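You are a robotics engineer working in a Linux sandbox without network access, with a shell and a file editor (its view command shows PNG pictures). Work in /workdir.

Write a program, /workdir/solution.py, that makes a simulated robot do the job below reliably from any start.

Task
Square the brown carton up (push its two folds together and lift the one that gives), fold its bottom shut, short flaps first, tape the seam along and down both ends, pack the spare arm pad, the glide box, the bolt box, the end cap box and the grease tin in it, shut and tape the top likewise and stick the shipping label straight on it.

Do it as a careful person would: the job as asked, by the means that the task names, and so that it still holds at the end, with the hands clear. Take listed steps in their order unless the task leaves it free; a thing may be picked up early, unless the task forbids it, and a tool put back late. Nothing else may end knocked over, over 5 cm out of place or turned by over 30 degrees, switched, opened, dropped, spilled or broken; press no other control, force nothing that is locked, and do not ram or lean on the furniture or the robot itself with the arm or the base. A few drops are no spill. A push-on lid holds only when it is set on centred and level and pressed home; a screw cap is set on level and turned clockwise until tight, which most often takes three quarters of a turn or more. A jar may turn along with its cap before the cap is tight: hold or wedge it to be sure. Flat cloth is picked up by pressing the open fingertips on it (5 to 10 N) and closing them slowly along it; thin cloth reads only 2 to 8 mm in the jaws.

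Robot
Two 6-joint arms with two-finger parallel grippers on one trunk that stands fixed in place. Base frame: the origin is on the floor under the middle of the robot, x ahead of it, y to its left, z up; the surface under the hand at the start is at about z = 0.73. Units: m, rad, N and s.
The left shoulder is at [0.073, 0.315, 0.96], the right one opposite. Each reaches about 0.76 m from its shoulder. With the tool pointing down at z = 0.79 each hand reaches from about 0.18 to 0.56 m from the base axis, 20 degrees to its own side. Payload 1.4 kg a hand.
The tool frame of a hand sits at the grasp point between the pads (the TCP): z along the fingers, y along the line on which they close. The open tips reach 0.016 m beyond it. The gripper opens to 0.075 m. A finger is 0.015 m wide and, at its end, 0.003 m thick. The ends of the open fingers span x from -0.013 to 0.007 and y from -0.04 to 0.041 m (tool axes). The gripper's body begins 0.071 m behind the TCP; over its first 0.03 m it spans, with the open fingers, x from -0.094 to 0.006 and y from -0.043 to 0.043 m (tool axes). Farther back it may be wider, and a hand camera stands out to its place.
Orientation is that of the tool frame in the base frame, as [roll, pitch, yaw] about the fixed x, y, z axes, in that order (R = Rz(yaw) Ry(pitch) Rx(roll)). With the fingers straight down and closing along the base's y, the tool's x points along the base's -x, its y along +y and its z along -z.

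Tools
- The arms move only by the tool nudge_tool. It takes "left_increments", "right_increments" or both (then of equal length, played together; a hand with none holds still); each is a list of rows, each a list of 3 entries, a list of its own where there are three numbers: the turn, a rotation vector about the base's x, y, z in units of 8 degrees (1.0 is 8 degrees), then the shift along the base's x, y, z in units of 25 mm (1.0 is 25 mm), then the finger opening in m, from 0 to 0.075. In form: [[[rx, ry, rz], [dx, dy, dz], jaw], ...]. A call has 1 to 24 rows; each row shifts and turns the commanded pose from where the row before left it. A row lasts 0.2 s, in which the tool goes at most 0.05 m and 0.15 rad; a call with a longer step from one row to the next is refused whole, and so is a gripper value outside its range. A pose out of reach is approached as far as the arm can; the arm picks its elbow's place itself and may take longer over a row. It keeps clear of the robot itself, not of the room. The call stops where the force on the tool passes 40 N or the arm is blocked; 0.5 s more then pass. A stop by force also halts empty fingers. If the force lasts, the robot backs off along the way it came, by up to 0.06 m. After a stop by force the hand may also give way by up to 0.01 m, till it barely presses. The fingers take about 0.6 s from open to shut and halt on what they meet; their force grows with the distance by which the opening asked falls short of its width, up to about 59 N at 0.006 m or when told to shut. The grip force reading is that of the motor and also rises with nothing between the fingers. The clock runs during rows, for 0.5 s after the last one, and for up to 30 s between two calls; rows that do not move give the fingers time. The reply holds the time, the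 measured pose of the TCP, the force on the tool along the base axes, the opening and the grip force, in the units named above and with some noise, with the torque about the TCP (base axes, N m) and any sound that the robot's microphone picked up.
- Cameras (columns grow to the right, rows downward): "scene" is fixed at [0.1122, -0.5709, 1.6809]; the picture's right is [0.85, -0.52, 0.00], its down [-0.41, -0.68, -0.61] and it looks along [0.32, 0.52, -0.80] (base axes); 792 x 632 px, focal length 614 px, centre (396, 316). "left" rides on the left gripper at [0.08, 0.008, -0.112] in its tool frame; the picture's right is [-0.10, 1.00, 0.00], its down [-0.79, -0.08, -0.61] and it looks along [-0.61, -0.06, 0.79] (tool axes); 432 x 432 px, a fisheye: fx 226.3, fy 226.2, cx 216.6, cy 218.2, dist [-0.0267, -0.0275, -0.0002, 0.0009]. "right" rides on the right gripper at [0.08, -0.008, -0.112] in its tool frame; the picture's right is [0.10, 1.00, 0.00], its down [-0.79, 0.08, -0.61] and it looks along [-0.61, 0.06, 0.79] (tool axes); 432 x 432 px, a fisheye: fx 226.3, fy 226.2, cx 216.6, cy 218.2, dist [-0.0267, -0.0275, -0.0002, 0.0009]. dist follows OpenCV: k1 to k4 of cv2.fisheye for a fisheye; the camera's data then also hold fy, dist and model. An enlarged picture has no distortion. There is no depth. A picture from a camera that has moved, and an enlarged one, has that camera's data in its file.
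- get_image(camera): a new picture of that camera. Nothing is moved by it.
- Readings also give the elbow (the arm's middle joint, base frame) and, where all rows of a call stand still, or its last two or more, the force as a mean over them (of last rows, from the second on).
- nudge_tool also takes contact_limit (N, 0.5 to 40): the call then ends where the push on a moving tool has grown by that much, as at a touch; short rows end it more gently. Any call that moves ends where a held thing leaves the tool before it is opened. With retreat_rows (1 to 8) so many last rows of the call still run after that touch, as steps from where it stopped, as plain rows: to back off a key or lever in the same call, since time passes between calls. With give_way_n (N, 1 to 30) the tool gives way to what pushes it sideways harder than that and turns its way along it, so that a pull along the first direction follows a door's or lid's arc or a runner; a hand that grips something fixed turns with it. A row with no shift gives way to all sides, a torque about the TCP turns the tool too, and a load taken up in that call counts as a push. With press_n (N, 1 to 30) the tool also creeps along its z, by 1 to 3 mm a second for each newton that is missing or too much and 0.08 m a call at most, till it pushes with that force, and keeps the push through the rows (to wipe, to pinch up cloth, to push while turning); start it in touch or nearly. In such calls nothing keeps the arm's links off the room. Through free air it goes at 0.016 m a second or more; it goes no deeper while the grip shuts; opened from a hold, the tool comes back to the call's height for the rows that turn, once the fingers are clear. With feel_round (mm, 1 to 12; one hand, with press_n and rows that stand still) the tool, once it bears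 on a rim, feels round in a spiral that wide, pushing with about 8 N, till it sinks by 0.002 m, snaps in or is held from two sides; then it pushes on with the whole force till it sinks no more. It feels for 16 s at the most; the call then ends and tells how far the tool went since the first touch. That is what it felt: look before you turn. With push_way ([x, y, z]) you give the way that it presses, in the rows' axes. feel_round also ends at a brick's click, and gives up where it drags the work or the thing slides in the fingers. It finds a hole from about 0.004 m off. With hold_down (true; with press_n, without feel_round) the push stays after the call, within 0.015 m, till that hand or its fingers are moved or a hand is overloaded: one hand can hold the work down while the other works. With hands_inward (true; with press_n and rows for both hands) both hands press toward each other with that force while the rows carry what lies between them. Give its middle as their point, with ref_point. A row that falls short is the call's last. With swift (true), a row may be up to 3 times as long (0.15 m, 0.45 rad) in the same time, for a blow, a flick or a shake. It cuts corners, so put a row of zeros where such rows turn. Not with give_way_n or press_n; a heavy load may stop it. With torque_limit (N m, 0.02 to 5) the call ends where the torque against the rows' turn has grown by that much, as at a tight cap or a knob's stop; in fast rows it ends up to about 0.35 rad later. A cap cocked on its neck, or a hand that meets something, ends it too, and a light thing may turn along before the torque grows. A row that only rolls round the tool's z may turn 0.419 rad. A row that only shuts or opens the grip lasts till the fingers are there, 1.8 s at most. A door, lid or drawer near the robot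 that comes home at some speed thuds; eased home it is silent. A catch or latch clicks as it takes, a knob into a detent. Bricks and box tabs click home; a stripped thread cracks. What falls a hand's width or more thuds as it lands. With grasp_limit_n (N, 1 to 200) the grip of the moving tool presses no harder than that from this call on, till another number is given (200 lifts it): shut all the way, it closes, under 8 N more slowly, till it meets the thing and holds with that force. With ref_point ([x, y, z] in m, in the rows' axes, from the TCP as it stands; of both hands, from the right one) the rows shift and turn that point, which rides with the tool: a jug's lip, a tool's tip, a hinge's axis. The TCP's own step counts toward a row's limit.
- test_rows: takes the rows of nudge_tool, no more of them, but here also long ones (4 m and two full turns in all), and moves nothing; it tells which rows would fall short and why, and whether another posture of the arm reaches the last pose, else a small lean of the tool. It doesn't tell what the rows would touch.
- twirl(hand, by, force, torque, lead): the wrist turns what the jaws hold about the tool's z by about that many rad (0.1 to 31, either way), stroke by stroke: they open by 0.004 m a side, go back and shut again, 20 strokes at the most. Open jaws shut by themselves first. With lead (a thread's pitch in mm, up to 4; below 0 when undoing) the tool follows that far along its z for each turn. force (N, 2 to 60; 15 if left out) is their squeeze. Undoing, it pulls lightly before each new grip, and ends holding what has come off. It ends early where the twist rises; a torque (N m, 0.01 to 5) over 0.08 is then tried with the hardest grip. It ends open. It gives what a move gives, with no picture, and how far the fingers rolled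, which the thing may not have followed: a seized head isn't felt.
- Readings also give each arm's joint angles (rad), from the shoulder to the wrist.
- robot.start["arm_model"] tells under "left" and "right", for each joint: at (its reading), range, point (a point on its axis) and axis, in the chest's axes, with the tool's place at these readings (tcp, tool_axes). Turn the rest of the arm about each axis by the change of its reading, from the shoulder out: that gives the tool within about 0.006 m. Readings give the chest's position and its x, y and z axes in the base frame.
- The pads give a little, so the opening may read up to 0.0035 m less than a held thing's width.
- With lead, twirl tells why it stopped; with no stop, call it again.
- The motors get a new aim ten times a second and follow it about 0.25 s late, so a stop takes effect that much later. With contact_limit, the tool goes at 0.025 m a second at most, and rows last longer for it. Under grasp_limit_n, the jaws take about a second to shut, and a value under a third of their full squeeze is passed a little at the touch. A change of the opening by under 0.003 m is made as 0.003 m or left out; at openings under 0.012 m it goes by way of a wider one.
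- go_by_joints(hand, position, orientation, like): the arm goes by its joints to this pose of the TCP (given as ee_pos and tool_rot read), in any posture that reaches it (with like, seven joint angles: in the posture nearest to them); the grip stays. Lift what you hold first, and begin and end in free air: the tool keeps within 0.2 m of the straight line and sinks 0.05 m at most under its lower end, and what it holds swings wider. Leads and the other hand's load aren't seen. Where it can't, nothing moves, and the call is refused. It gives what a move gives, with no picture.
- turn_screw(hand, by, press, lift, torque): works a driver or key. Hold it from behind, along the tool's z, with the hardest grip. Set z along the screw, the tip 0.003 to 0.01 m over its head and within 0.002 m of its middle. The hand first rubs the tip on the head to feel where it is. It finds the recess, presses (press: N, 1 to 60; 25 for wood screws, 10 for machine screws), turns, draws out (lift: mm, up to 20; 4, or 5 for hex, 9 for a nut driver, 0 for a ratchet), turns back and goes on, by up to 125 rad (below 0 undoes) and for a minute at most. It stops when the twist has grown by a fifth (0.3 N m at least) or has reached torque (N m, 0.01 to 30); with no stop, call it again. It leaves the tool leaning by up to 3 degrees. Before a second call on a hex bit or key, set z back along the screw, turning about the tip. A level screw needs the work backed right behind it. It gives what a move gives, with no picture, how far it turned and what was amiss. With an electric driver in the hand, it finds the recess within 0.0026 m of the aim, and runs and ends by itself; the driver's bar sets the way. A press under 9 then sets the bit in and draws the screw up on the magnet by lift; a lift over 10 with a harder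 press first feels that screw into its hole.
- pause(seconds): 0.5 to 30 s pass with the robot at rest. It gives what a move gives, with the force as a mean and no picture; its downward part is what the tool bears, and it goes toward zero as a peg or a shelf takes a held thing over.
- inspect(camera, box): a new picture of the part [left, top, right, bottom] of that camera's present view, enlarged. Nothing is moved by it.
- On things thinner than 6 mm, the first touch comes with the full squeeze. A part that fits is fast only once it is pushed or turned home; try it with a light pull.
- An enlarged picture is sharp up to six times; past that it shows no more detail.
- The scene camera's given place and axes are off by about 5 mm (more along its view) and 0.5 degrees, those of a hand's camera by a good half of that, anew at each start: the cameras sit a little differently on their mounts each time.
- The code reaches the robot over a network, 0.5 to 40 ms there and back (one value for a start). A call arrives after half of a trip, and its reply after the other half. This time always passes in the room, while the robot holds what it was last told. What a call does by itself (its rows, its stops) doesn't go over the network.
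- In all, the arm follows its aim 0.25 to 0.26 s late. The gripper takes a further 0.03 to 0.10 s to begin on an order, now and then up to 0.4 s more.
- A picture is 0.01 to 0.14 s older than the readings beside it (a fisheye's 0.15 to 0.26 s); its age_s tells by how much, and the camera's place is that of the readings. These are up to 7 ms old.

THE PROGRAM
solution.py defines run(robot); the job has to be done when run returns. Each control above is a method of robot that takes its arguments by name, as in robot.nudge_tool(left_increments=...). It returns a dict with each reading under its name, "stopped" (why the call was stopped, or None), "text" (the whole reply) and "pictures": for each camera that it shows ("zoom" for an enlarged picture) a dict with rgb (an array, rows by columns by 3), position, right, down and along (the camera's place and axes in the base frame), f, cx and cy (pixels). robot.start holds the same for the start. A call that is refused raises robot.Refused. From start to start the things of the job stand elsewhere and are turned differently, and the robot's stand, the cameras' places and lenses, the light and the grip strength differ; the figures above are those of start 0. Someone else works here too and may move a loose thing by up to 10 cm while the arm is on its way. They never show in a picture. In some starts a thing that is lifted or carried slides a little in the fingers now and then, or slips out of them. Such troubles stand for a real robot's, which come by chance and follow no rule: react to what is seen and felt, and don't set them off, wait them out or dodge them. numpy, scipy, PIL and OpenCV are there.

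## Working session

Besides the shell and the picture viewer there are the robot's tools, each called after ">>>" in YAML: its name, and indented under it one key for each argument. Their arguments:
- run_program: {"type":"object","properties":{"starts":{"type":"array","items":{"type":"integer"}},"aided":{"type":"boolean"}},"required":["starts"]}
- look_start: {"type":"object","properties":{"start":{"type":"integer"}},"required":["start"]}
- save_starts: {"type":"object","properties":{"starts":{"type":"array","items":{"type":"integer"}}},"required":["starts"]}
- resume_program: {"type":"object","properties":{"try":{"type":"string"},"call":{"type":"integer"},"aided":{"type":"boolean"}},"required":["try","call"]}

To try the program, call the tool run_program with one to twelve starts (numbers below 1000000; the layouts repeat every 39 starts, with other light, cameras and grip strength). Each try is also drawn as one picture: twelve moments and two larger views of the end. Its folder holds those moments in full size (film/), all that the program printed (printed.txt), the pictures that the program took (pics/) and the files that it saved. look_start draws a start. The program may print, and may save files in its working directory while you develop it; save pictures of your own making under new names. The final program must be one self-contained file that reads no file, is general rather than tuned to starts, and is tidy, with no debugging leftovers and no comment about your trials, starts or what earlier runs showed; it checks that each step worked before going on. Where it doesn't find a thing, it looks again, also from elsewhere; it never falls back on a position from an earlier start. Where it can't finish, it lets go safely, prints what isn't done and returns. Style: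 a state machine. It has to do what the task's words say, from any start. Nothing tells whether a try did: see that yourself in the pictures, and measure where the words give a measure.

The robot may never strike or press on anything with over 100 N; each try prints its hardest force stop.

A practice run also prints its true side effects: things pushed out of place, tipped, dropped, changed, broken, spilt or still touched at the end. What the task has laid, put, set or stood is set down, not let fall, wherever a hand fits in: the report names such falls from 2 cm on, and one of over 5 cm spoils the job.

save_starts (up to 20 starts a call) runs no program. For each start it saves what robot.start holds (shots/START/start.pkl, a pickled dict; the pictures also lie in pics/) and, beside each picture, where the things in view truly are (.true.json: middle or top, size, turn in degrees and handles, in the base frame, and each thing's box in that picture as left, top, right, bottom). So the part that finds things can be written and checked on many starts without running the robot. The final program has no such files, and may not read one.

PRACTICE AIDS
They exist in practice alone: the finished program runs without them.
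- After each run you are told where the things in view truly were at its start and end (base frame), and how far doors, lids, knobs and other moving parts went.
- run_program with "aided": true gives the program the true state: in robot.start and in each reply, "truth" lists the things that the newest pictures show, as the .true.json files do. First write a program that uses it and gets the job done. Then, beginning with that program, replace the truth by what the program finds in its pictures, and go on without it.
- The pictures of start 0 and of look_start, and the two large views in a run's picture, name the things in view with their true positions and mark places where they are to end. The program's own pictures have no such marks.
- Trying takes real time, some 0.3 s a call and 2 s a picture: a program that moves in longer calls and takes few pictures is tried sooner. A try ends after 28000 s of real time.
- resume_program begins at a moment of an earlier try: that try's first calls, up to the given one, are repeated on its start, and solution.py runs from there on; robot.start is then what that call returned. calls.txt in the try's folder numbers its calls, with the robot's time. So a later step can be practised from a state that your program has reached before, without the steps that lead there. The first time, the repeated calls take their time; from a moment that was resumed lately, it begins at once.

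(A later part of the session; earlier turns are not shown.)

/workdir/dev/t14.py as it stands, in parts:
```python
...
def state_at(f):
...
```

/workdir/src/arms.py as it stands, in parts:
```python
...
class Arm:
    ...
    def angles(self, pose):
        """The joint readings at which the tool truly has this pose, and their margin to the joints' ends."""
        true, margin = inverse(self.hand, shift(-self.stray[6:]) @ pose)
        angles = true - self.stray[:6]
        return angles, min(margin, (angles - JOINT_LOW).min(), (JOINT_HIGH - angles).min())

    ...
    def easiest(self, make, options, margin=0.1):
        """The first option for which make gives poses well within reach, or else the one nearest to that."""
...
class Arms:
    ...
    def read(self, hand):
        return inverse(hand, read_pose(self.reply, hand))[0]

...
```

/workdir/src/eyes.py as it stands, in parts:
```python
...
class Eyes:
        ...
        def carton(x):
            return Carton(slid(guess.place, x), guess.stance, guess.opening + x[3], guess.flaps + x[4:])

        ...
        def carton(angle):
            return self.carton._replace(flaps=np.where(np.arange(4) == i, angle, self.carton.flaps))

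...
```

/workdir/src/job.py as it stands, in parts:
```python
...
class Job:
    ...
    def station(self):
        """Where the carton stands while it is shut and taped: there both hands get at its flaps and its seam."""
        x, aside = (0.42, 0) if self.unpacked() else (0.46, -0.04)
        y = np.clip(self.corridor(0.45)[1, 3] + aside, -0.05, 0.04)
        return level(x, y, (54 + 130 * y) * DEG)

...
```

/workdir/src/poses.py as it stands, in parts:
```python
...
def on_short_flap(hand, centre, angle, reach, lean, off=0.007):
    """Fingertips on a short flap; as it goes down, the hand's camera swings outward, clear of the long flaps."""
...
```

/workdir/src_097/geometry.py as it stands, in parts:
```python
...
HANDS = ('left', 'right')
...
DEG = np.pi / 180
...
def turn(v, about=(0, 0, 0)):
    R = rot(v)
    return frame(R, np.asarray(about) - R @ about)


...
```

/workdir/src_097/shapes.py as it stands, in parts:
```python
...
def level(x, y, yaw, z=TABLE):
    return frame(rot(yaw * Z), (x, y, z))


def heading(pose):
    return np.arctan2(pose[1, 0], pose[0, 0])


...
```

```bash
cd /workdir; grep -n "== pack" runs/104_start54/log.txt | head -1; awk '/== pack/{f=1} f' runs/104_start54/log.txt | grep -v "find met\|haul" | cut -c1-210 | head -75
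```

```text
221:445 == pack t=611
445 == pack t=611
454    down l dp [2 1 9] F [ 0. -0. -1.6] jaw 75.1
457    grip l dp [-1 -2 -3] F [-0.1 0.2 0.8] jaw 49.9
462 held met [0.71] moved [1.4 0.9 1.9] turned [0. 0.8 0.2] spare arm pad at 0.412 0.057 0.948 -38 err 0.8 4.0 1.9 mm -0.0 deg
462 carton met [0.72] at 0.375 0.043 52 open 93 flaps -1/1/-0/-1 err [0.4 3.3 0.9] -0.6 tilt 0 open 88.3 bot 90/90/90/90 top 1/0/1/0
469    set l dp [ 2 -4 7] F [ 0.8 0.1 -3.1] jaw 49.9
473 packed met 0.71 spare arm pad at 0.411 0.055 0.738 -38 err -0.8 3.2 0.9 mm 0.6 deg
473 == pack t=651
482    down l dp [0 4 0] F [ 0.3 -0.6 -1.1] jaw 74.9
484    grip l dp [ 0 -1 -3] F [-0.3 0. 1.8] jaw 49.3
490 held met [0.90] moved [1. 0.7 0.3] turned [-0.1 -0.8 0.1] glide box at 0.357 0.010 0.936 -38 err 2.2 4.4 4.0 mm 0.1 deg
490 carton met [0.65] at 0.377 0.045 53 open 93 flaps 0/0/-2/-1 err [1.2 3.8 0.9] -0.1 tilt 0 open 88.3 bot 90/90/90/90 top 1/0/0/0
498    set l dp [-2 -1 6] F [ 1. -0.5 -4. ] jaw 49.3
502 packed met 0.83 glide box at 0.358 0.012 0.738 -38 err 0.8 3.0 2.1 mm 0.0 deg
502 == pack t=693
511    down l dp [-2 -3 -3] F [-0.1 0.4 1.4] jaw 75.1
514    grip l dp [ 2 -1 0] F [-0.1 0.3 -0. ] jaw 39.4
519 held met [0.84] moved [0.2 1.1 0.1] turned [-0.1 -0.7 0.2] bolt box at 0.402 0.071 0.936 -38 err 2.3 3.1 3.0 mm 0.2 deg
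519 carton met [0.62] at 0.373 0.038 51 open 93 flaps -2/1/-2/-2 err [-0.8 2.6 0.9] -0.5 tilt -0 open 88.3 bot 90/90/90/90 top -2/0/0/0
527    set l dp [-1 -1 6] F [ 0.4 -0. -3. ] jaw 39.4
531 packed met 0.49 bolt box at 0.394 0.065 0.762 -39 err -1.1 4.3 1.2 mm -0.0 deg
531 == pack t=736
540    down l dp [0 1 0] F [ 0.3 -0.1 -0.7] jaw 75.1
543    grip l dp [-1 1 -2] F [-0.1 -0.5 2. ] jaw 39.1
548 held met [0.79] moved [0.1 0.3 0.6] turned [ 0. -0.2 -0. ] end cap box at 0.351 0.008 0.937 -39 err 3.5 4.7 3.6 mm -1.0 deg
548 carton met [0.63] at 0.375 0.040 51 open 93 flaps -2/1/-3/-2 err [1. 4.6 0.9] -0.4 tilt 0 open 88.3 bot 90/90/90/90 top -2/0/0/0
555    set l dp [-2 -1 5] F [ 0.8 -0.2 -2.9] jaw 39.1
559 packed met 0.78 end cap box at 0.352 0.012 0.776 -38 err 1.3 3.5 3.0 mm -0.1 deg
559 == pack t=774
568    down l dp [-1 1 2] F [-0. -0.2 -0.1] jaw 75.1
570    grip l dp [-2 1 -2] F [ 0.2 -0.3 1.2] jaw 50.9
575 held met [0.82] moved [-0.6 0.6 1.1] turned [-0.1 -1.3 0. ] grease tin at 0.400 0.062 0.939 -39 err 3.5 1.8 1.6 mm -89.8 deg
575 carton met [0.57] at 0.373 0.039 51 open 93 flaps -3/1/-1/-1 err [-0.5 4.1 0.9] -0.2 tilt 0 open 88.3 bot 90/90/90/90 top -2/0/0/0
583    set l dp [ 0 -1 4] F [ 0.3 0.1 -2.6] jaw 50.9
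587 packed met 0.77 grease tin at 0.396 0.066 0.792 -39 err 1.8 5.0 1.1 mm -89.7 deg
587 == return_board t=812
606 carton met [0.61] at 0.375 0.039 51 open 93 flaps -2/1/-0/-0 err [0.6 3.2 0.6] -0.6 tilt 0 open 88.3 bot 90/90/90/90 top -2/0/-2/0
620 carton met [0.55] at 0.458 0.040 61 open 93 flaps -2/-0/-0/-1 err [1.3 3.4 0.6] -0.2 tilt -0 open 88.3 bot 90/90/90/90 top -2/0/-2/0
620 == fold_short t=849
624 carton met [0.65] at 0.457 0.040 62 open 91 flaps -1/-0/-1/-1 err [0.8 3.3 0.7] 0.8 tilt 0 open 88.3 bot 90/90/90/90 top -2/0/-2/0
627    stroke 18 18 tips 18 13 reach 63 63 T[0.457 0.037 0.782] a[-0.00 0.00 1.00] b-119 tilt 0 open 88.3 bot 90/90/90/90 top -2/13/-2/13 F [1 0 2] [-4 1 -1]
629    stroke 45 45 tips 45 28 reach 53 64 T[0.456 0.037 0.782] a[-0.00 0.00 1.00] b-119 tilt 0 open 88.3 bot 90/90/90/90 top -2/29/-2/38 F [ 2 -1 0] [-5 2 -3]
631    stroke 75 75 tips 77 79 reach 49 55 T[0.457 0.037 0.782] a[-0.00 -0.00 1.00] b-119 tilt 0 open 88.3 bot 90/90/90/90 top -2/79/-2/71 F [ 2 0 -2] [-1 1 -3]
633    stroke 110 110 tips 102 115 reach 71 65 T[0.493 0.032 0.782] a[0.00 0.00 1.00] b-120 tilt 0 open 88.3 bot 90/90/90/90 top -8/93/-2/110 F [-3 0 -3] [ 0 -2 -1]
635    stroke 140 140 tips 119 120 reach 69 62 T[0.494 0.031 0.782] a[-0.00 0.00 1.00] b-120 tilt 0 open 88.3 bot 90/90/90/90 top -8/96/-2/144 F [-4 1 -3] [ 4 -1 -4]
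637    bend 123 123 T[0.494 0.031 0.783] a[-0.00 -0.00 1.00] b-120 tilt 0 open 88.3 bot 90/90/90/90 top -8/98/-2/150 F [-3 1 -4] [ 4 -2 -4]
638    ! nudge_tool {'the right wrist leant on something, up to 9 N': ''}
639    bend 122 110 T[0.494 0.031 0.782] a[0.00 0.00 1.00] b-120 tilt 0 open 88.3 bot 90/90/90/90 top -8/92/-2/147 F [-5 1 -4] [ 7 -3 -4]
640    TROUBLE fold_short a short flap doesn't go far enough T[0.494 0.031 0.782] a[0.00 0.00 1.00] b-120 tilt 0 open 88.3 bot 90/90/90/90 top -8/92/-2/147 F [-5 1 -4] [ 7 -3 -4]
640 == recover t=873
654 carton met [0.68] at 0.492 0.007 56 open 92 flaps -8/84/-1/77 err [0.4 2.1 1. ] 0.1 tilt 0 open 88.3 bot 90/90/90/90 top -22/92/-1/86
654 long flap was -0.91 got [-1.] met [0.90 0.90]
654 long flap was -7.64 got [-21.5] met [0.35 0.70]
657 carton met [0.74] at 0.492 0.007 56 open 92 flaps -22/85/-1/78 err [0.5 2.1 1. ] 0.1 tilt 0 open 88.3 bot 90/90/90/90 top -22/92/-1/86
657 == fold_short t=891
661 carton met [0.51] at 0.493 0.010 55 open 92 flaps -21/85/1/78 err [2.2 5. 0.7] -0.6 tilt -0 open 88.3 bot 90/90/90/90 top -22/55/-1/86
674 carton met [0.44 0.45] at 0.464 0.040 62 open 92 flaps -21/85/1/78 err [2.3 3.9 0.7] 0.3 tilt -0 open 88.3 bot 90/90/90/90 top -22/55/-1/86
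678 carton met [0.54] at 0.463 0.038 62 open 92 flaps -21/85/-0/78 err [1.6 1.6 0.8] 0.5 tilt 0 open 88.3 bot 90/90/90/90 top -22/55/-1/86
681    stroke 18 18 tips 106 108 reach 76 85 T[0.474 0.029 0.782] a[-0.00 0.00 1.00] b-120 tilt 0 open 88.3 bot 90/90/90/90 top -22/94/-1/109 F [-7 -6 4] [ 3 0 -5]
683    stroke 45 45 tips 108 109 reach 77 82 T[0.474 0.027 0.782] a[-0.00 0.00 1.00] b-120 tilt 0 open 88.3 bot 90/90/90/90 top -22/95/-1/111 F [-9 -6 5] [ 4 1 -5]
685    stroke 75 75 tips 107 109 reach 77 82 T[0.474 0.027 0.782] a[-0.00 0.00 1.00] b-120 tilt 0 open 88.3 bot 90/90/90/90 top -22/95/-1/111 F [-9 -5 4] [ 5 1 -6]
687    stroke 110 110 tips 112 107 reach 60 82 T[0.475 0.027 0.782] a[-0.00 -0.00 1.00] b-120 tilt 0 open 88.3 bot 90/90/90/90 top -35/90/-1/120 F [-1 0 -2] [ 5 -1 -2]
688    ! nudge_tool {'the right wrist leant on something, up to 4 N': ''}
689    stroke 140 140 tips 121 125 reach 68 53 T[0.492 0.009 0.782] a[-0.00 -0.00 1.00] b-116 tilt -0 open 88.3 bot 90/90/90/90 top -35/52/-1/151 F [-3 1 -3] [ 1 -4 0]
690    ! nudge_tool {'the right wrist leant on something, up to 5 N': ''}
691    bend 120 139 T[0.492 0.009 0.782] a[-0.00 -0.00 1.00] b-116 tilt 0 open 88.3 bot 90/90/90/90 top -35/43/-1/149 F [-3 1 -5] [-1 -4 0]
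692    ! nudge_tool {'the right wrist leant on something, up to 5 N': ''}
693    bend 120 139 T[0.492 0.009 0.782] a[0.00 0.00 1.00] b-116 tilt -0 open 88.2 bot 90/90/90/90 top -35/39/-1/147 F [-4 1 -5] [-1 -5 0]
694    TROUBLE fold_short a short flap doesn't go far enough T[0.492 0.009 0.782] a[0.00 0.00 1.00] b-116 tilt -0 open 88.2 bot 90/90/90/90 top -35/39/-1/147 F [-4 1 -5] [-1 -5 0]
694 == recover t=936
695    ! nudge_tool {'the right wrist leant on something, up to 4 N': ''}
708 carton met [0.66] at 0.490 -0.013 60 open 92 flaps -18/74/-1/77 err [0.7 2.3 0.9] 0.3 tilt -0 open 88.2 bot 90/90/90/90 top -29/39/-1/89
708 long flap was -0.96 got [-1.2] met [0.84 0.85]
708 long flap was -17.67 got [-28.8] met [0.36 0.74]
711 carton met [0.72] at 0.490 -0.013 60 open 92 flaps -29/83/-1/79 err [0.9 2.3 0.9] 0.4 tilt -0 open 88.2 bot 90/90/90/90 top -29/39/-1/89
```

```bash
cd /workdir; sed -n 60,122p src/poses.py; sed -n 1,38p src/poses.py; grep -E "^(6[2-5][0-9]) " runs/104_start54/calls.txt | grep -v nudge; dev/crop 104_start54 0.47 0.03 0.83 0.22 520 3 622 623 624 646 647 648 >/dev/null 2>&1
```

```text
    z = TABLE + (PINCHED + CREASES[0] + FLAP) * np.sin(a) + (WIDTH / 2 + CARD) * np.cos(a) + lift
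    return level(spot[0], spot[1], yaw, z) @ turn(a * Y) @ shift(PINCHED * X)


def on_flap(angle, reach, half, crease, off):
    """How far from the standing carton's middle, and how high over it, fingertips are that touch a flap."""
    sin, cos = np.sin(angle * DEG), np.cos(angle * DEG)
    return half - reach * sin + off * cos, crease + reach * cos + off * sin


def flap_under(hand, centre, short, tip):
    """The angle of the flap under a hand's fingertips, and how far they are from its crease."""
    point = apply(inv(centre), tip)
    inward, up = (WIDTH, LENGTH)[short] / 2 - SIDE[hand] * point[short], point[2] - CREASES[short]
    reach = np.hypot(inward, up)
    return (np.arctan2(inward, up) + np.arcsin(min(1, 0.007 / reach))) / DEG, reach


def on_short_flap(hand, centre, angle, reach, lean, off=0.007):
    """Fingertips on a short flap; as it goes down, the hand's camera swings outward, clear of the long flaps."""
    y, z = on_flap(angle, reach, LENGTH / 2, CREASES[1], off)
    tilts, roll = dict(left=((25, 25, 25, 24), 90), right=((10, 18, 25, 17), -75))[hand]
    swung = np.interp(angle, (45, 95), (0, 1))
    return slanted(hand, centre, (0.015 * (swung - 1), SIDE[hand] * y, z), lean, np.interp(angle, (0, 50, 90, 120), tilts),
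                   rot(-swung * roll * DEG * Z) @ -X)


def on_long_flap(hand, centre, angle, reach, lean, off=0.007):
    """The left hand works the back flap and the right hand the front one."""
    x, z = on_flap(angle, reach, WIDTH / 2, CREASES[0], off)
    if hand == 'left':
        return slanted(hand, centre, (x, 0.06, z), lean, 45, Y)
    return slanted(hand, centre, (-x, 0.06, z), 35 + lean / 2, 30)


def on_both_flaps(centre, angle):
    """The left hand's pose and opening for holding both long flaps down."""
    x, z = on_flap(angle, 0.064, WIDTH / 2, CREASES[0], 0.007)
    return slanted('left', centre, (0, 0.06, z), 0, 45, Y), min(0.075, 2 * x - 0.003)


def brace(centre, height):
    """The left fingertips on the shut carton, beside the gun's way."""
    return slanted('left', centre, (0.06, 0.08, LID + height), -35, 55, Y)


def rolling(centre, y, z, pitch):
    """The gun with its roller at a point over the seam, trailing its nose, which points down by so many degrees."""
    return centre @ shift(0, y, z) @ turn(-np.pi / 2 * Z) @ turn(pitch * DEG * Y) @ turn(np.pi / 2 * X) @ shift(-ROLLER)


def on_long_wall(hand, place, opening, height, swing, out=0.0):
    """Shut fingertips against the middle of a long wall of the standing carton, swung along it by so many degrees."""
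    side, sin, cos = SIDE[hand], np.sin(50 * DEG), np.cos(50 * DEG)
    way = vec(-side * cos, -side * sin * np.sin(swing * DEG), -sin * np.cos(swing * DEG))
    point = side * (WIDTH / 2 * vec(np.sin(opening), -np.cos(opening), 0) + (0.009 + out) * X) + height * Z
    pose = place @ poke(point, way, -place[0, :3])
    return pose @ turn(dict(left=20, right=60)[hand] * DEG * Z)


def on_label(label, back, up, slope):
    """Jaws round the label's near end, which they bend up by so many degrees, and drawn back and up with it."""
    return label @ shift(-0.019 - back, 0, up) @ turn(slope * DEG * Y) @ poke(-0.02 * X, (1, 0.14, 0), Y)


# ---------------------------------------------------------------- where the hands go

LEFT_FOLD, RIGHT_FOLD = LENGTH / 2, -LENGTH / 2 - WIDTH
LID, END, CRADLE_JAW, PINCH_DEPTH = CREASES[0] + CARD, LENGTH / 2 + CARD, 0.06, 0.018
PINCHED = CREASES[1] + FLAP - PINCH_DEPTH
CARRYING_GRIP = tool((-0.075, -0.015, -0.004), (np.tan(10 * DEG), 0, -1), -X)
TAPING_GRIP = tool((-0.075, -0.015, -0.004), (np.tan(12 * DEG), 0, -1), X)
GUN_BALLS = np.vstack([chain((-0.14, -0.015, 0), (-0.03, -0.015, 0), 0.019, 6),
                       chain(ROLLER - 0.016 * Z, ROLLER + 0.016 * Z, 0.014, 3), [[0.11, -0.025, 0, 0.028]],
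                       [(0.036 + 0.03 * np.cos(a), 0.0095 + 0.03 * np.sin(a), 0, 0.028) for a in np.arange(8) * np.pi / 4]])
# Views for matching arms and cameras: the fingertips from the carton's middle, forward lean, inward tilt, roll.
SURVEY = (((-0.03, 0.17, 0.045), 10, 30, 0), ((0.0, 0.13, 0.12), 20, 40, 85), ((0.0, 0.26, 0.16), 10, -15, -70),
          ((-0.06, 0.14, 0.17), 55, 10, 20), ((-0.02, 0.33, 0.15), 10, 0, 10))


def slanted(hand, place, point, lean, tilt, camera=-X):
    """Fingertips at a point of a place, pointing down, ahead by lean and toward the other hand by tilt (degrees)."""
    return place @ poke(point, (np.tan(lean * DEG), -SIDE[hand] * np.tan(tilt * DEG), -1), camera)


def park(hand):
    return slanted(hand, np.eye(4), (0.335, SIDE[hand] * 0.42, 0.985), 14, 6)


def survey_pose(hand, middle, view, more):
    (x, y, z), lean, tilt, roll = view
    pose = slanted(hand, level(np.clip(middle[0], 0.42, 0.44), middle[1], 0), (x, SIDE[hand] * y, z), lean + more, tilt)
    return pose @ turn(SIDE[hand] * roll * DEG * Z)


def right_fold(opening):
    """How far the right fold goes left and up as the lying carton opens (degrees)."""
    a = opening * DEG
    return WIDTH * vec(0, np.cos(FLAT) - np.cos(a), np.sin(a) - np.sin(FLAT)) - CARD * np.sin(a) * Y


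620 849.2 s get_image
622 855.3 s inspect
623 855.3 s get_image
624 855.4 s get_image
627 858.7 s inspect
629 860.6 s inspect
631 863.4 s inspect
633 867.5 s inspect
635 869.3 s inspect
637 870.9 s inspect
639 873.1 s inspect
640 873.2 s inspect
642 876.0 s pause
648 889.1 s inspect
649 889.2 s get_image
650 889.2 s get_image
652 890.8 s inspect
653 890.9 s get_image
654 891.0 s get_image
655 892.2 s inspect
656 892.3 s get_image
657 892.4 s get_image
659 897.0 s inspect
```

View /workdir/view/m.png

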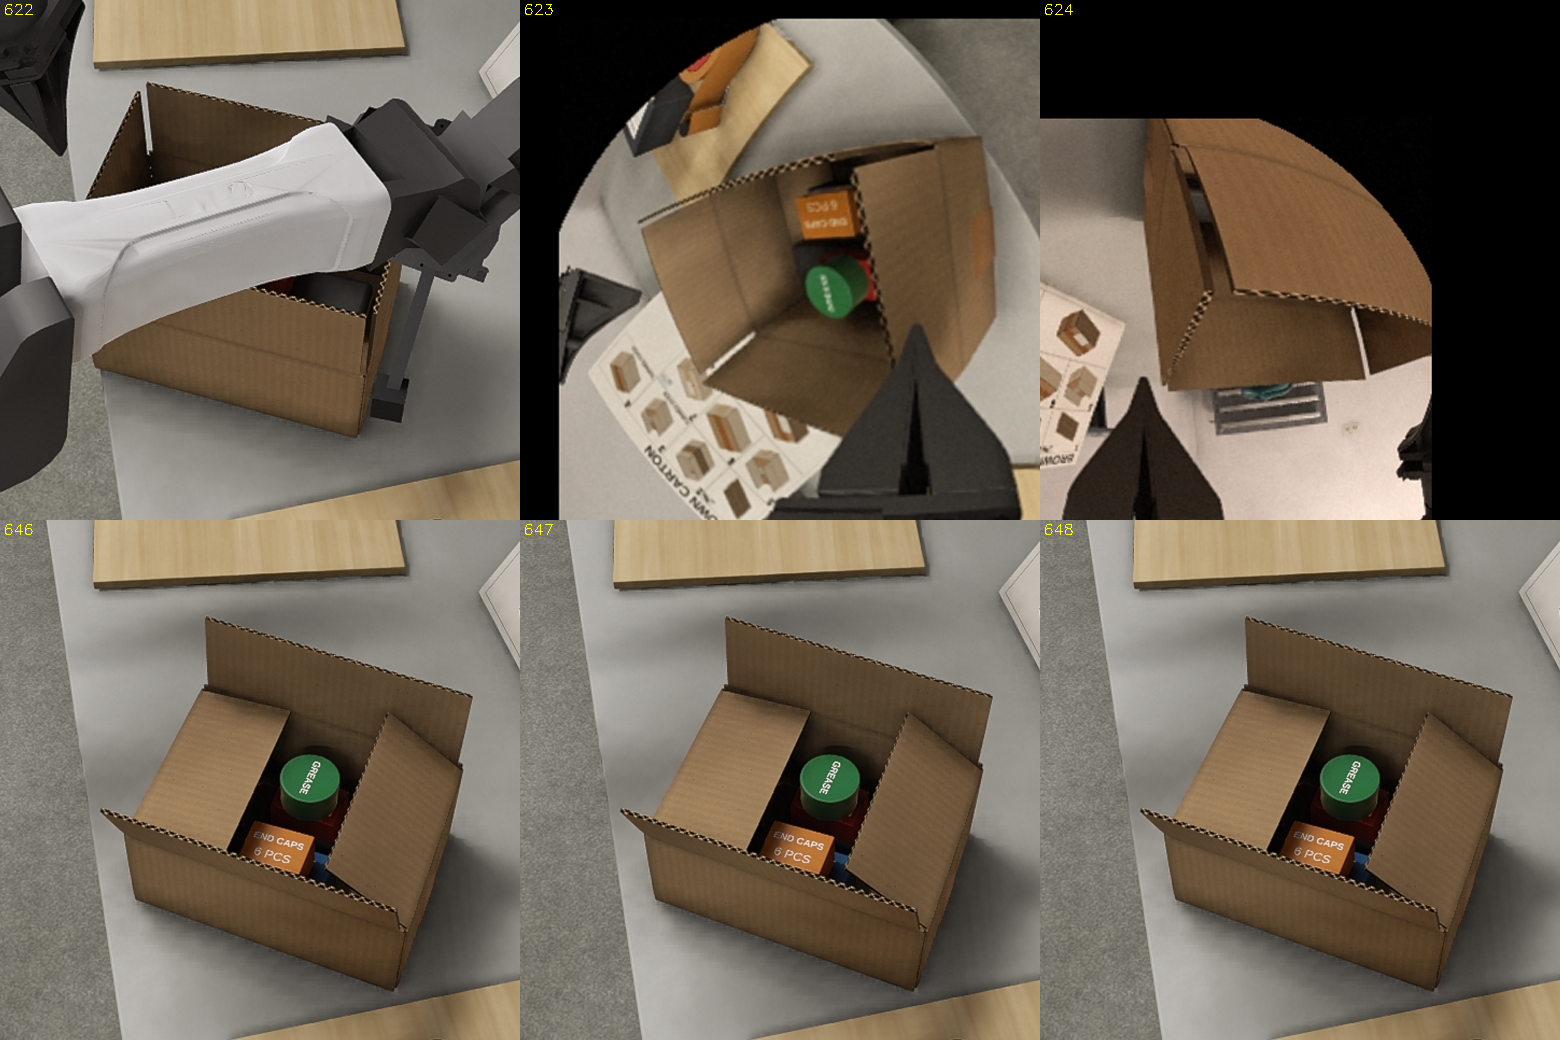

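```bash
cd /workdir; dev/pc 104_start54 520 3 627 629 631 633 635 639 >/dev/null 2>&1; grep -E "^6(2[5-9]|3[0-9]) " runs/104_start54/calls.txt; grep -h -E "stroke (75 75|110 110|140 140)" runs/104_start5[046]/log.txt runs/104_start4[47]/log.txt | cut -c1-190
```

```text
625 857.3 s nudge_tool
626 858.7 s nudge_tool
627 858.7 s inspect
628 860.5 s nudge_tool
629 860.6 s inspect
630 863.4 s nudge_tool
631 863.4 s inspect
632 867.4 s nudge_tool
633 867.5 s inspect
634 869.3 s nudge_tool
635 869.3 s inspect
636 870.9 s nudge_tool
637 870.9 s inspect
638 873.1 s nudge_tool
639 873.1 s inspect
178    stroke 75 75 tips 73 72 reach 58 64 T[0.425 -0.049 0.866] a[-0.00 0.00 -1.00] b49 tilt 0 open 87.1 bot -1/64/-1/68 top 1/-0/0/0 F [ 1 0 -3] [ 0 1 -5]
180    stroke 110 110 tips 107 110 reach 59 60 T[0.427 -0.046 0.866] a[0.00 -0.00 -1.00] b49 tilt -0 open 87.8 bot -1/102/-2/107 top 1/-0/0/0 F [ 0 2 -3] [ 1 0 -4]
182    stroke 140 140 tips 137 137 reach 59 54 T[0.426 -0.048 0.866] a[-0.00 0.00 -1.00] b49 tilt 0 open 87.8 bot -1/137/-2/132 top 1/-0/0/0 F [-2 2 -1] [ 1 -2 -2]
564    stroke 75 75 tips 74 77 reach 57 58 T[0.454 -0.049 0.782] a[-0.00 0.00 1.00] b-131 tilt 0 open 88.3 bot 90/90/90/90 top -1/73/-2/65 F [ 1 0 -3] [ 0 1 -4]
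566    stroke 110 110 tips 106 105 reach 57 57 T[0.454 -0.049 0.782] a[-0.00 -0.00 1.00] b-131 tilt 0 open 88.3 bot 90/90/90/90 top -1/104/-2/100 F [ 0 2 -3] [ 2 0 -5]
568    stroke 140 140 tips 134 134 reach 56 49 T[0.454 -0.049 0.783] a[-0.00 -0.00 1.00] b-131 tilt 0 open 88.3 bot 90/90/90/90 top -1/132/-2/133 F [-1 2 -2] [ 2 -1 -5]
176    stroke 75 75 tips 76 84 reach 55 63 T[0.430 0.033 0.866] a[0.00 0.00 -1.00] b59 tilt -0 open 87.7 bot 0/72/-0/83 top 1/0/0/-0 F [ 1 0 -2] [-1 0 -1]
178    stroke 110 110 tips 111 109 reach 55 61 T[0.434 0.037 0.866] a[-0.00 -0.00 -1.00] b59 tilt -0 open 89.1 bot 0/110/-0/108 top 1/0/0/-0 F [ 1 1 -4] [ 0 -1 -1]
180    stroke 140 140 tips 136 135 reach 58 53 T[0.433 0.035 0.866] a[0.00 0.00 -1.00] b58 tilt -0 open 89.0 bot 0/137/-0/132 top 1/0/0/-0 F [-2 1 -2] [ 2 -1 -2]
631    stroke 75 75 tips 77 79 reach 49 55 T[0.457 0.037 0.782] a[-0.00 -0.00 1.00] b-119 tilt 0 open 88.3 bot 90/90/90/90 top -2/79/-2/71 F [ 2 0 -2] [-1 1 -3]
633    stroke 110 110 tips 102 115 reach 71 65 T[0.493 0.032 0.782] a[0.00 0.00 1.00] b-120 tilt 0 open 88.3 bot 90/90/90/90 top -8/93/-2/110 F [-3 0 -3] [ 0 -2 -1]
635    stroke 140 140 tips 119 120 reach 69 62 T[0.494 0.031 0.782] a[-0.00 0.00 1.00] b-120 tilt 0 open 88.3 bot 90/90/90/90 top -8/96/-2/144 F [-4 1 -3] [ 4 -1 -4]
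685    stroke 75 75 tips 107 109 reach 77 82 T[0.474 0.027 0.782] a[-0.00 0.00 1.00] b-120 tilt 0 open 88.3 bot 90/90/90/90 top -22/95/-1/111 F [-9 -5 4] [ 5 1 -6]
687    stroke 110 110 tips 112 107 reach 60 82 T[0.475 0.027 0.782] a[-0.00 -0.00 1.00] b-120 tilt 0 open 88.3 bot 90/90/90/90 top -35/90/-1/120 F [-1 0 -2] [ 5 -1 -2]
689    stroke 140 140 tips 121 125 reach 68 53 T[0.492 0.009 0.782] a[-0.00 -0.00 1.00] b-116 tilt -0 open 88.3 bot 90/90/90/90 top -35/52/-1/151 F [-3 1 -3] [ 1 -4 0]
739    stroke 75 75 tips 124 124 reach 63 88 T[0.481 0.022 0.783] a[-0.00 -0.00 1.00] b-116 tilt 0 open 88.2 bot 90/90/90/90 top -29/99/-1/139 F [-6 -3 4] [4 0 0]
741    stroke 110 110 tips 118 120 reach 58 78 T[0.488 0.025 0.782] a[-0.00 0.00 1.00] b-112 tilt 0 open 88.2 bot 90/90/90/90 top -29/92/-1/139 F [-3 0 0] [ 2 -1 2]
743    stroke 140 140 tips 134 145 reach 62 50 T[0.465 -0.009 0.782] a[-0.00 -0.00 1.00] b-109 tilt 0 open 88.3 bot 90/90/90/90 top -29/42/-1/148 F [-3 2 -1] [ 0 -2 1]
175    stroke 75 75 tips 73 71 reach 56 63 T[0.430 0.013 0.866] a[-0.00 -0.00 -1.00] b57 tilt 0 open 86.8 bot -2/66/-2/68 top 1/-0/0/-0 F [ 2 -1 -4] [ 0 1 -5]
177    stroke 110 110 tips 108 107 reach 56 62 T[0.433 0.017 0.866] a[-0.00 -0.00 -1.00] b57 tilt 0 open 88.3 bot -2/106/-2/104 top 1/-0/0/-0 F [ 0 1 -4] [ 2 0 -4]
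179    stroke 140 140 tips 136 137 reach 58 53 T[0.431 0.015 0.866] a[0.00 0.00 -1.00] b57 tilt -0 open 88.3 bot -2/138/-2/130 top 1/-0/0/-0 F [-2 1 -2] [ 1 -2 -2]
575    stroke 75 75 tips 75 71 reach 54 61 T[0.453 -0.021 0.782] a[0.00 0.00 1.00] b-125 tilt -0 open 87.8 bot 90/90/90/90 top -1/66/-1/68 F [ 2 -1 -3] [-1 2 -4]
577    stroke 110 110 tips 109 106 reach 54 60 T[0.453 -0.021 0.782] a[-0.00 0.00 1.00] b-125 tilt 0 open 87.8 bot 90/90/90/90 top -1/102/-1/107 F [ 2 1 -6] [ 1 0 -2]
579    stroke 140 140 tips 135 132 reach 58 52 T[0.453 -0.022 0.783] a[-0.00 -0.00 1.00] b-125 tilt -0 open 87.8 bot 90/90/90/90 top -1/127/-1/136 F [-1 2 -3] [ 2 -1 -2]
177    stroke 75 75 tips 70 65 reach 56 48 T[0.429 -0.039 0.866] a[0.00 0.00 -1.00] b51 tilt -0 open 85.9 bot -4/65/-3/59 top 1/0/0/-0 F [ 2 -1 -4] [-2 3 -4]
179    stroke 110 110 tips 109 107 reach 56 49 T[0.432 -0.036 0.866] a[-0.00 0.00 -1.00] b51 tilt 0 open 87.7 bot -2/106/-2/102 top 1/0/0/-0 F [ 0 1 -3] [ 0 1 -4]
181    stroke 140 140 tips 139 142 reach 58 54 T[0.429 -0.039 0.866] a[0.00 0.00 -1.00] b51 tilt -0 open 87.7 bot -2/137/-2/138 top 1/0/0/-0 F [-1 2 -1] [ 1 -1 -1]
576    stroke 75 75 tips 73 74 reach 57 58 T[0.458 -0.051 0.782] a[0.00 0.00 1.00] b-131 tilt 0 open 87.8 bot 90/90/90/90 top -2/70/-1/68 F [ 2 0 -2] [-1 2 -3]
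578    stroke 110 110 tips 107 109 reach 56 58 T[0.458 -0.051 0.782] a[-0.00 0.00 1.00] b-131 tilt 0 open 87.8 bot 90/90/90/90 top -2/106/-1/104 F [ 2 1 -5] [ 1 0 -1]
580    stroke 140 140 tips 134 137 reach 56 52 T[0.458 -0.051 0.783] a[-0.00 -0.00 1.00] b-131 tilt 0 open 87.8 bot 90/90/90/90 top -2/132/-1/133 F [ 0 2 -4] [ 1 -1 -1]
176    stroke 75 75 tips 71 69 reach 60 58 T[0.429 -0.054 0.866] a[-0.00 0.00 -1.00] b50 tilt 0 open 86.2 bot -3/62/-4/67 top 1/0/0/-0 F [ 1 -1 -5] [-1 2 -5]
178    stroke 110 110 tips 106 107 reach 61 57 T[0.432 -0.050 0.866] a[-0.00 0.00 -1.00] b49 tilt 0 open 87.7 bot -2/103/-2/103 top 1/0/0/-0 F [-1 1 -3] [ 1 0 -4]
180    stroke 140 140 tips 134 137 reach 59 52 T[0.431 -0.052 0.866] a[-0.00 0.00 -1.00] b49 tilt 0 open 87.6 bot -2/138/-2/129 top 1/0/0/-0 F [-2 1 -2] [ 1 -1 -2]
620    stroke 75 75 tips 76 83 reach 51 61 T[0.452 -0.044 0.782] a[0.00 0.00 1.00] b-129 tilt -0 open 87.7 bot 90/90/90/90 top -1/80/-2/67 F [ 1 -1 -3] [ 0 1 -1]
622    stroke 110 110 tips 112 103 reach 53 59 T[0.452 -0.044 0.782] a[-0.00 0.00 1.00] b-129 tilt 0 open 87.7 bot 90/90/90/90 top -1/100/-2/107 F [ 0 1 -3] [ 2 0 -5]
624    stroke 140 140 tips 135 133 reach 58 50 T[0.452 -0.044 0.783] a[-0.00 0.00 1.00] b-129 tilt 0 open 87.7 bot 90/90/90/90 top -1/129/-2/134 F [-1 2 -2] [ 1 -2 -4]
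```

View /workdir/view/m.png

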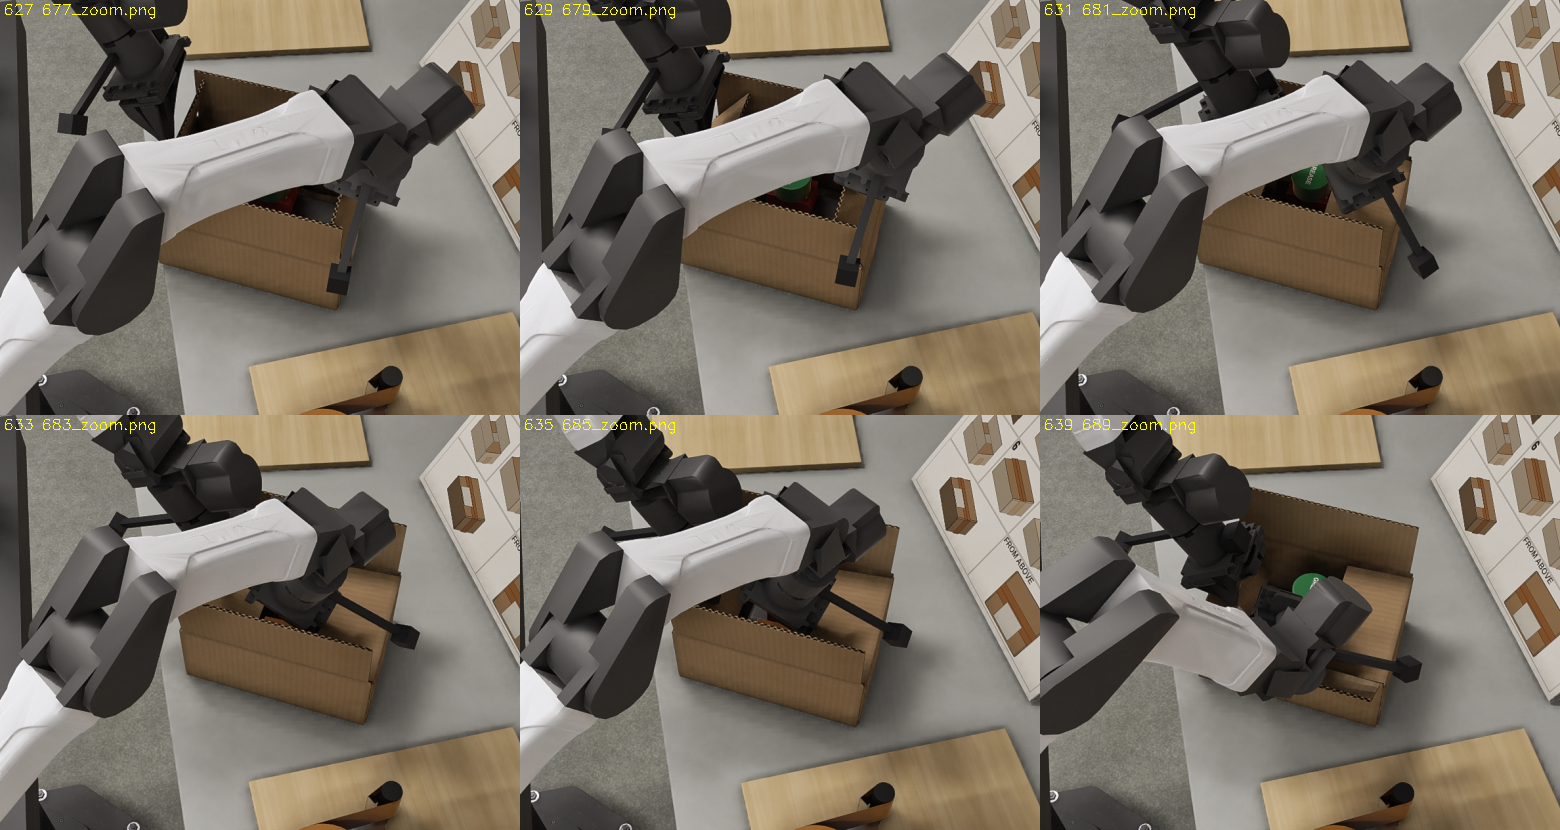

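```bash
cd /workdir; cat > /tmp/a3.py <<'E'
__name__='x'
exec(open('/workdir/dev/t14.py').read())
j,V,st=state_at('/workdir/runs/104_start54/n0624_carton.pkl')
print({h:j.arms[h].stray.round(3) for h in HANDS}, heading(j.station())/DEG, j.station()[:2,3])
c0=j.eyes.carton._replace(place=level(0.457,0.040,62*DEG))
for dh in (0,-3,-8):
  centre=c0._replace(place=c0.place@turn(dh*DEG*Z)).centre()
  for h in ('right',):
    arm=j.arms[h]
    print('heading',62+dh)
    for a in (0,45,60,75,80,85,90,95,100,110,120,140,150,160):
        lean=arm.easiest(lambda lean:on_short_flap(h,centre,a,0.058,lean),range(0,60,2))
        P=on_short_flap(h,centre,a,0.058,lean); q,m=arm.angles(P)
        print('  ',a,'lean',lean,'m %.2f'%m,q.round(2),' at lean 0:',arm.angles(on_short_flap(h,centre,a,0.058,0))[0].round(2))
E
python3 /tmp/a3.py 2>&1 | tail -50
```

```text
{'left': array([ 0.   , -0.   ,  0.   , -0.047, -0.015,  0.013, -0.009,  0.003,  0.002]), 'right': array([-0.   ,  0.001, -0.001, -0.033,  0.012,  0.048, -0.006, -0.003,  0.002])} 59.2 [0.46 0.04]
heading 62
   0 lean 38 m 0.12 [ 0.36  1.07  0.59  1.07  0.52 -0.59]  at lean 0: [ 0.49  1.29  0.24  1.75  0.13 -0.65]
   45 lean 36 m 0.21 [ 0.4   1.05  0.69  1.08  0.57 -0.53]  at lean 0: [ 0.51  1.31  0.24  1.79  0.24 -0.64]
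   60 lean 32 m 0.16 [ 0.45  1.08  0.65  1.17  0.55 -0.96]  at lean 0: [ 0.54  1.32  0.24  1.8   0.28 -0.99]
   75 lean 28 m 0.15 [ 0.48  1.1   0.64  1.24  0.55 -1.4 ]  at lean 0: [ 0.55  1.33  0.24  1.8   0.32 -1.36]
   80 lean 28 m 0.26 [ 0.48  1.06  0.73  1.19  0.56 -1.56]  at lean 0: [ 0.55  1.34  0.24  1.81  0.34 -1.49]
   85 lean 26 m 0.19 [ 0.49  1.1   0.67  1.25  0.55 -1.7 ]  at lean 0: [ 0.55  1.35  0.24  1.81  0.35 -1.62]
   90 lean 24 m 0.11 [ 0.49  1.16  0.59  1.32  0.55 -1.85]  at lean 0: [ 0.55  1.35  0.24  1.81  0.36 -1.76]
   95 lean 52 m 0.10 [ 0.44  0.7   1.75  0.07  0.72 -1.96]  at lean 0: [ 0.56  1.35  0.24  1.79  0.34 -1.9 ]
   100 lean 50 m 0.10 [ 0.45  0.71  1.73  0.12  0.69 -1.96]  at lean 0: [ 0.56  1.36  0.24  1.77  0.32 -1.89]
   110 lean 20 m 0.12 [ 0.52  1.12  0.72  1.22  0.45 -1.94]  at lean 0: [ 0.58  1.37  0.24  1.73  0.29 -1.87]
   120 lean 18 m 0.14 [ 0.53  1.15  0.7   1.21  0.39 -1.92]  at lean 0: [ 0.58  1.39  0.24  1.69  0.25 -1.86]
   140 lean 18 m 0.12 [ 0.52  1.21  0.64  1.21  0.39 -1.94]  at lean 0: [ 0.57  1.42  0.24  1.67  0.24 -1.88]
   150 lean 50 m 0.10 [ 0.43  0.83  1.72 -0.03  0.65 -1.96]  at lean 0: [ 0.56  1.43  0.24  1.66  0.24 -1.89]
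   160 lean 54 m 0.11 [ 0.4   0.87  1.76 -0.17  0.68 -1.95]  at lean 0: [ 0.54  1.44  0.24  1.65  0.24 -1.91]
heading 59
   0 lean 36 m 0.17 [ 0.36  1.04  0.65  1.05  0.48 -0.55]  at lean 0: [ 0.48  1.28  0.24  1.74  0.14 -0.61]
   45 lean 34 m 0.24 [ 0.41  1.03  0.72  1.08  0.53 -0.48]  at lean 0: [ 0.51  1.31  0.24  1.78  0.25 -0.59]
   60 lean 30 m 0.17 [ 0.45  1.07  0.65  1.17  0.52 -0.91]  at lean 0: [ 0.53  1.32  0.24  1.78  0.29 -0.94]
   75 lean 26 m 0.15 [ 0.48  1.1   0.63  1.25  0.52 -1.34]  at lean 0: [ 0.55  1.33  0.24  1.79  0.33 -1.31]
   80 lean 26 m 0.25 [ 0.49  1.06  0.72  1.2   0.53 -1.49]  at lean 0: [ 0.55  1.34  0.24  1.79  0.35 -1.44]
   85 lean 24 m 0.18 [ 0.49  1.11  0.66  1.26  0.53 -1.64]  at lean 0: [ 0.55  1.34  0.24  1.79  0.36 -1.57]
   90 lean 22 m 0.10 [ 0.49  1.16  0.58  1.33  0.53 -1.78]  at lean 0: [ 0.55  1.35  0.24  1.8   0.37 -1.72]
   95 lean 20 m 0.13 [ 0.5   1.15  0.61  1.32  0.5  -1.91]  at lean 0: [ 0.55  1.35  0.24  1.78  0.35 -1.85]
   100 lean 20 m 0.16 [ 0.51  1.11  0.7   1.25  0.48 -1.9 ]  at lean 0: [ 0.56  1.36  0.24  1.76  0.33 -1.84]
   110 lean 18 m 0.18 [ 0.53  1.13  0.69  1.24  0.42 -1.88]  at lean 0: [ 0.57  1.37  0.24  1.72  0.29 -1.83]
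   120 lean 16 m 0.18 [ 0.54  1.16  0.66  1.24  0.37 -1.86]  at lean 0: [ 0.58  1.38  0.24  1.68  0.25 -1.81]
   140 lean 16 m 0.13 [ 0.52  1.22  0.61  1.24  0.37 -1.88]  at lean 0: [ 0.56  1.41  0.24  1.66  0.25 -1.83]
   150 lean 18 m 0.16 [ 0.5   1.19  0.71  1.15  0.39 -1.9 ]  at lean 0: [ 0.55  1.43  0.24  1.65  0.25 -1.84]
   160 lean 18 m 0.14 [ 0.49  1.24  0.63  1.18  0.39 -1.91]  at lean 0: [ 0.54  1.44  0.24  1.64  0.25 -1.86]
heading 54
   0 lean 32 m 0.19 [ 0.37  1.02  0.67  1.08  0.41 -0.48]  at lean 0: [ 0.46  1.28  0.24  1.74  0.14 -0.54]
   45 lean 30 m 0.24 [ 0.41  1.02  0.71  1.11  0.47 -0.42]  at lean 0: [ 0.49  1.3   0.24  1.76  0.26 -0.52]
   60 lean 26 m 0.12 [ 0.46  1.09  0.6   1.23  0.47 -0.82]  at lean 0: [ 0.52  1.31  0.24  1.76  0.3  -0.87]
   75 lean 24 m 0.23 [ 0.49  1.06  0.71  1.19  0.49 -1.24]  at lean 0: [ 0.54  1.33  0.24  1.77  0.34 -1.23]
   80 lean 22 m 0.16 [ 0.49  1.1   0.64  1.26  0.49 -1.38]  at lean 0: [ 0.54  1.33  0.24  1.77  0.36 -1.36]
   85 lean 22 m 0.26 [ 0.49  1.06  0.73  1.21  0.51 -1.53]  at lean 0: [ 0.54  1.34  0.24  1.77  0.37 -1.49]
   90 lean 20 m 0.18 [ 0.5   1.11  0.67  1.27  0.51 -1.68]  at lean 0: [ 0.54  1.35  0.24  1.77  0.39 -1.63]
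   95 lean 18 m 0.20 [ 0.51  1.11  0.68  1.28  0.48 -1.81]  at lean 0: [ 0.55  1.35  0.24  1.75  0.37 -1.76]
   100 lean 16 m 0.11 [ 0.52  1.16  0.59  1.33  0.44 -1.8 ]  at lean 0: [ 0.55  1.35  0.24  1.73  0.35 -1.76]
   110 lean 16 m 0.25 [ 0.53  1.11  0.73  1.22  0.4  -1.78]  at lean 0: [ 0.56  1.37  0.24  1.7   0.31 -1.74]
   120 lean 14 m 0.20 [ 0.54  1.15  0.68  1.23  0.35 -1.76]  at lean 0: [ 0.57  1.38  0.24  1.66  0.26 -1.73]
   140 lean 14 m 0.17 [ 0.52  1.2   0.65  1.22  0.35 -1.78]  at lean 0: [ 0.55  1.41  0.24  1.64  0.26 -1.75]
   150 lean 14 m 0.13 [ 0.51  1.24  0.6   1.24  0.35 -1.8 ]  at lean 0: [ 0.54  1.42  0.24  1.63  0.26 -1.76]
   160 lean 16 m 0.23 [ 0.49  1.2   0.7   1.15  0.37 -1.82]  at lean 0: [ 0.53  1.44  0.24  1.62  0.26 -1.78]
```

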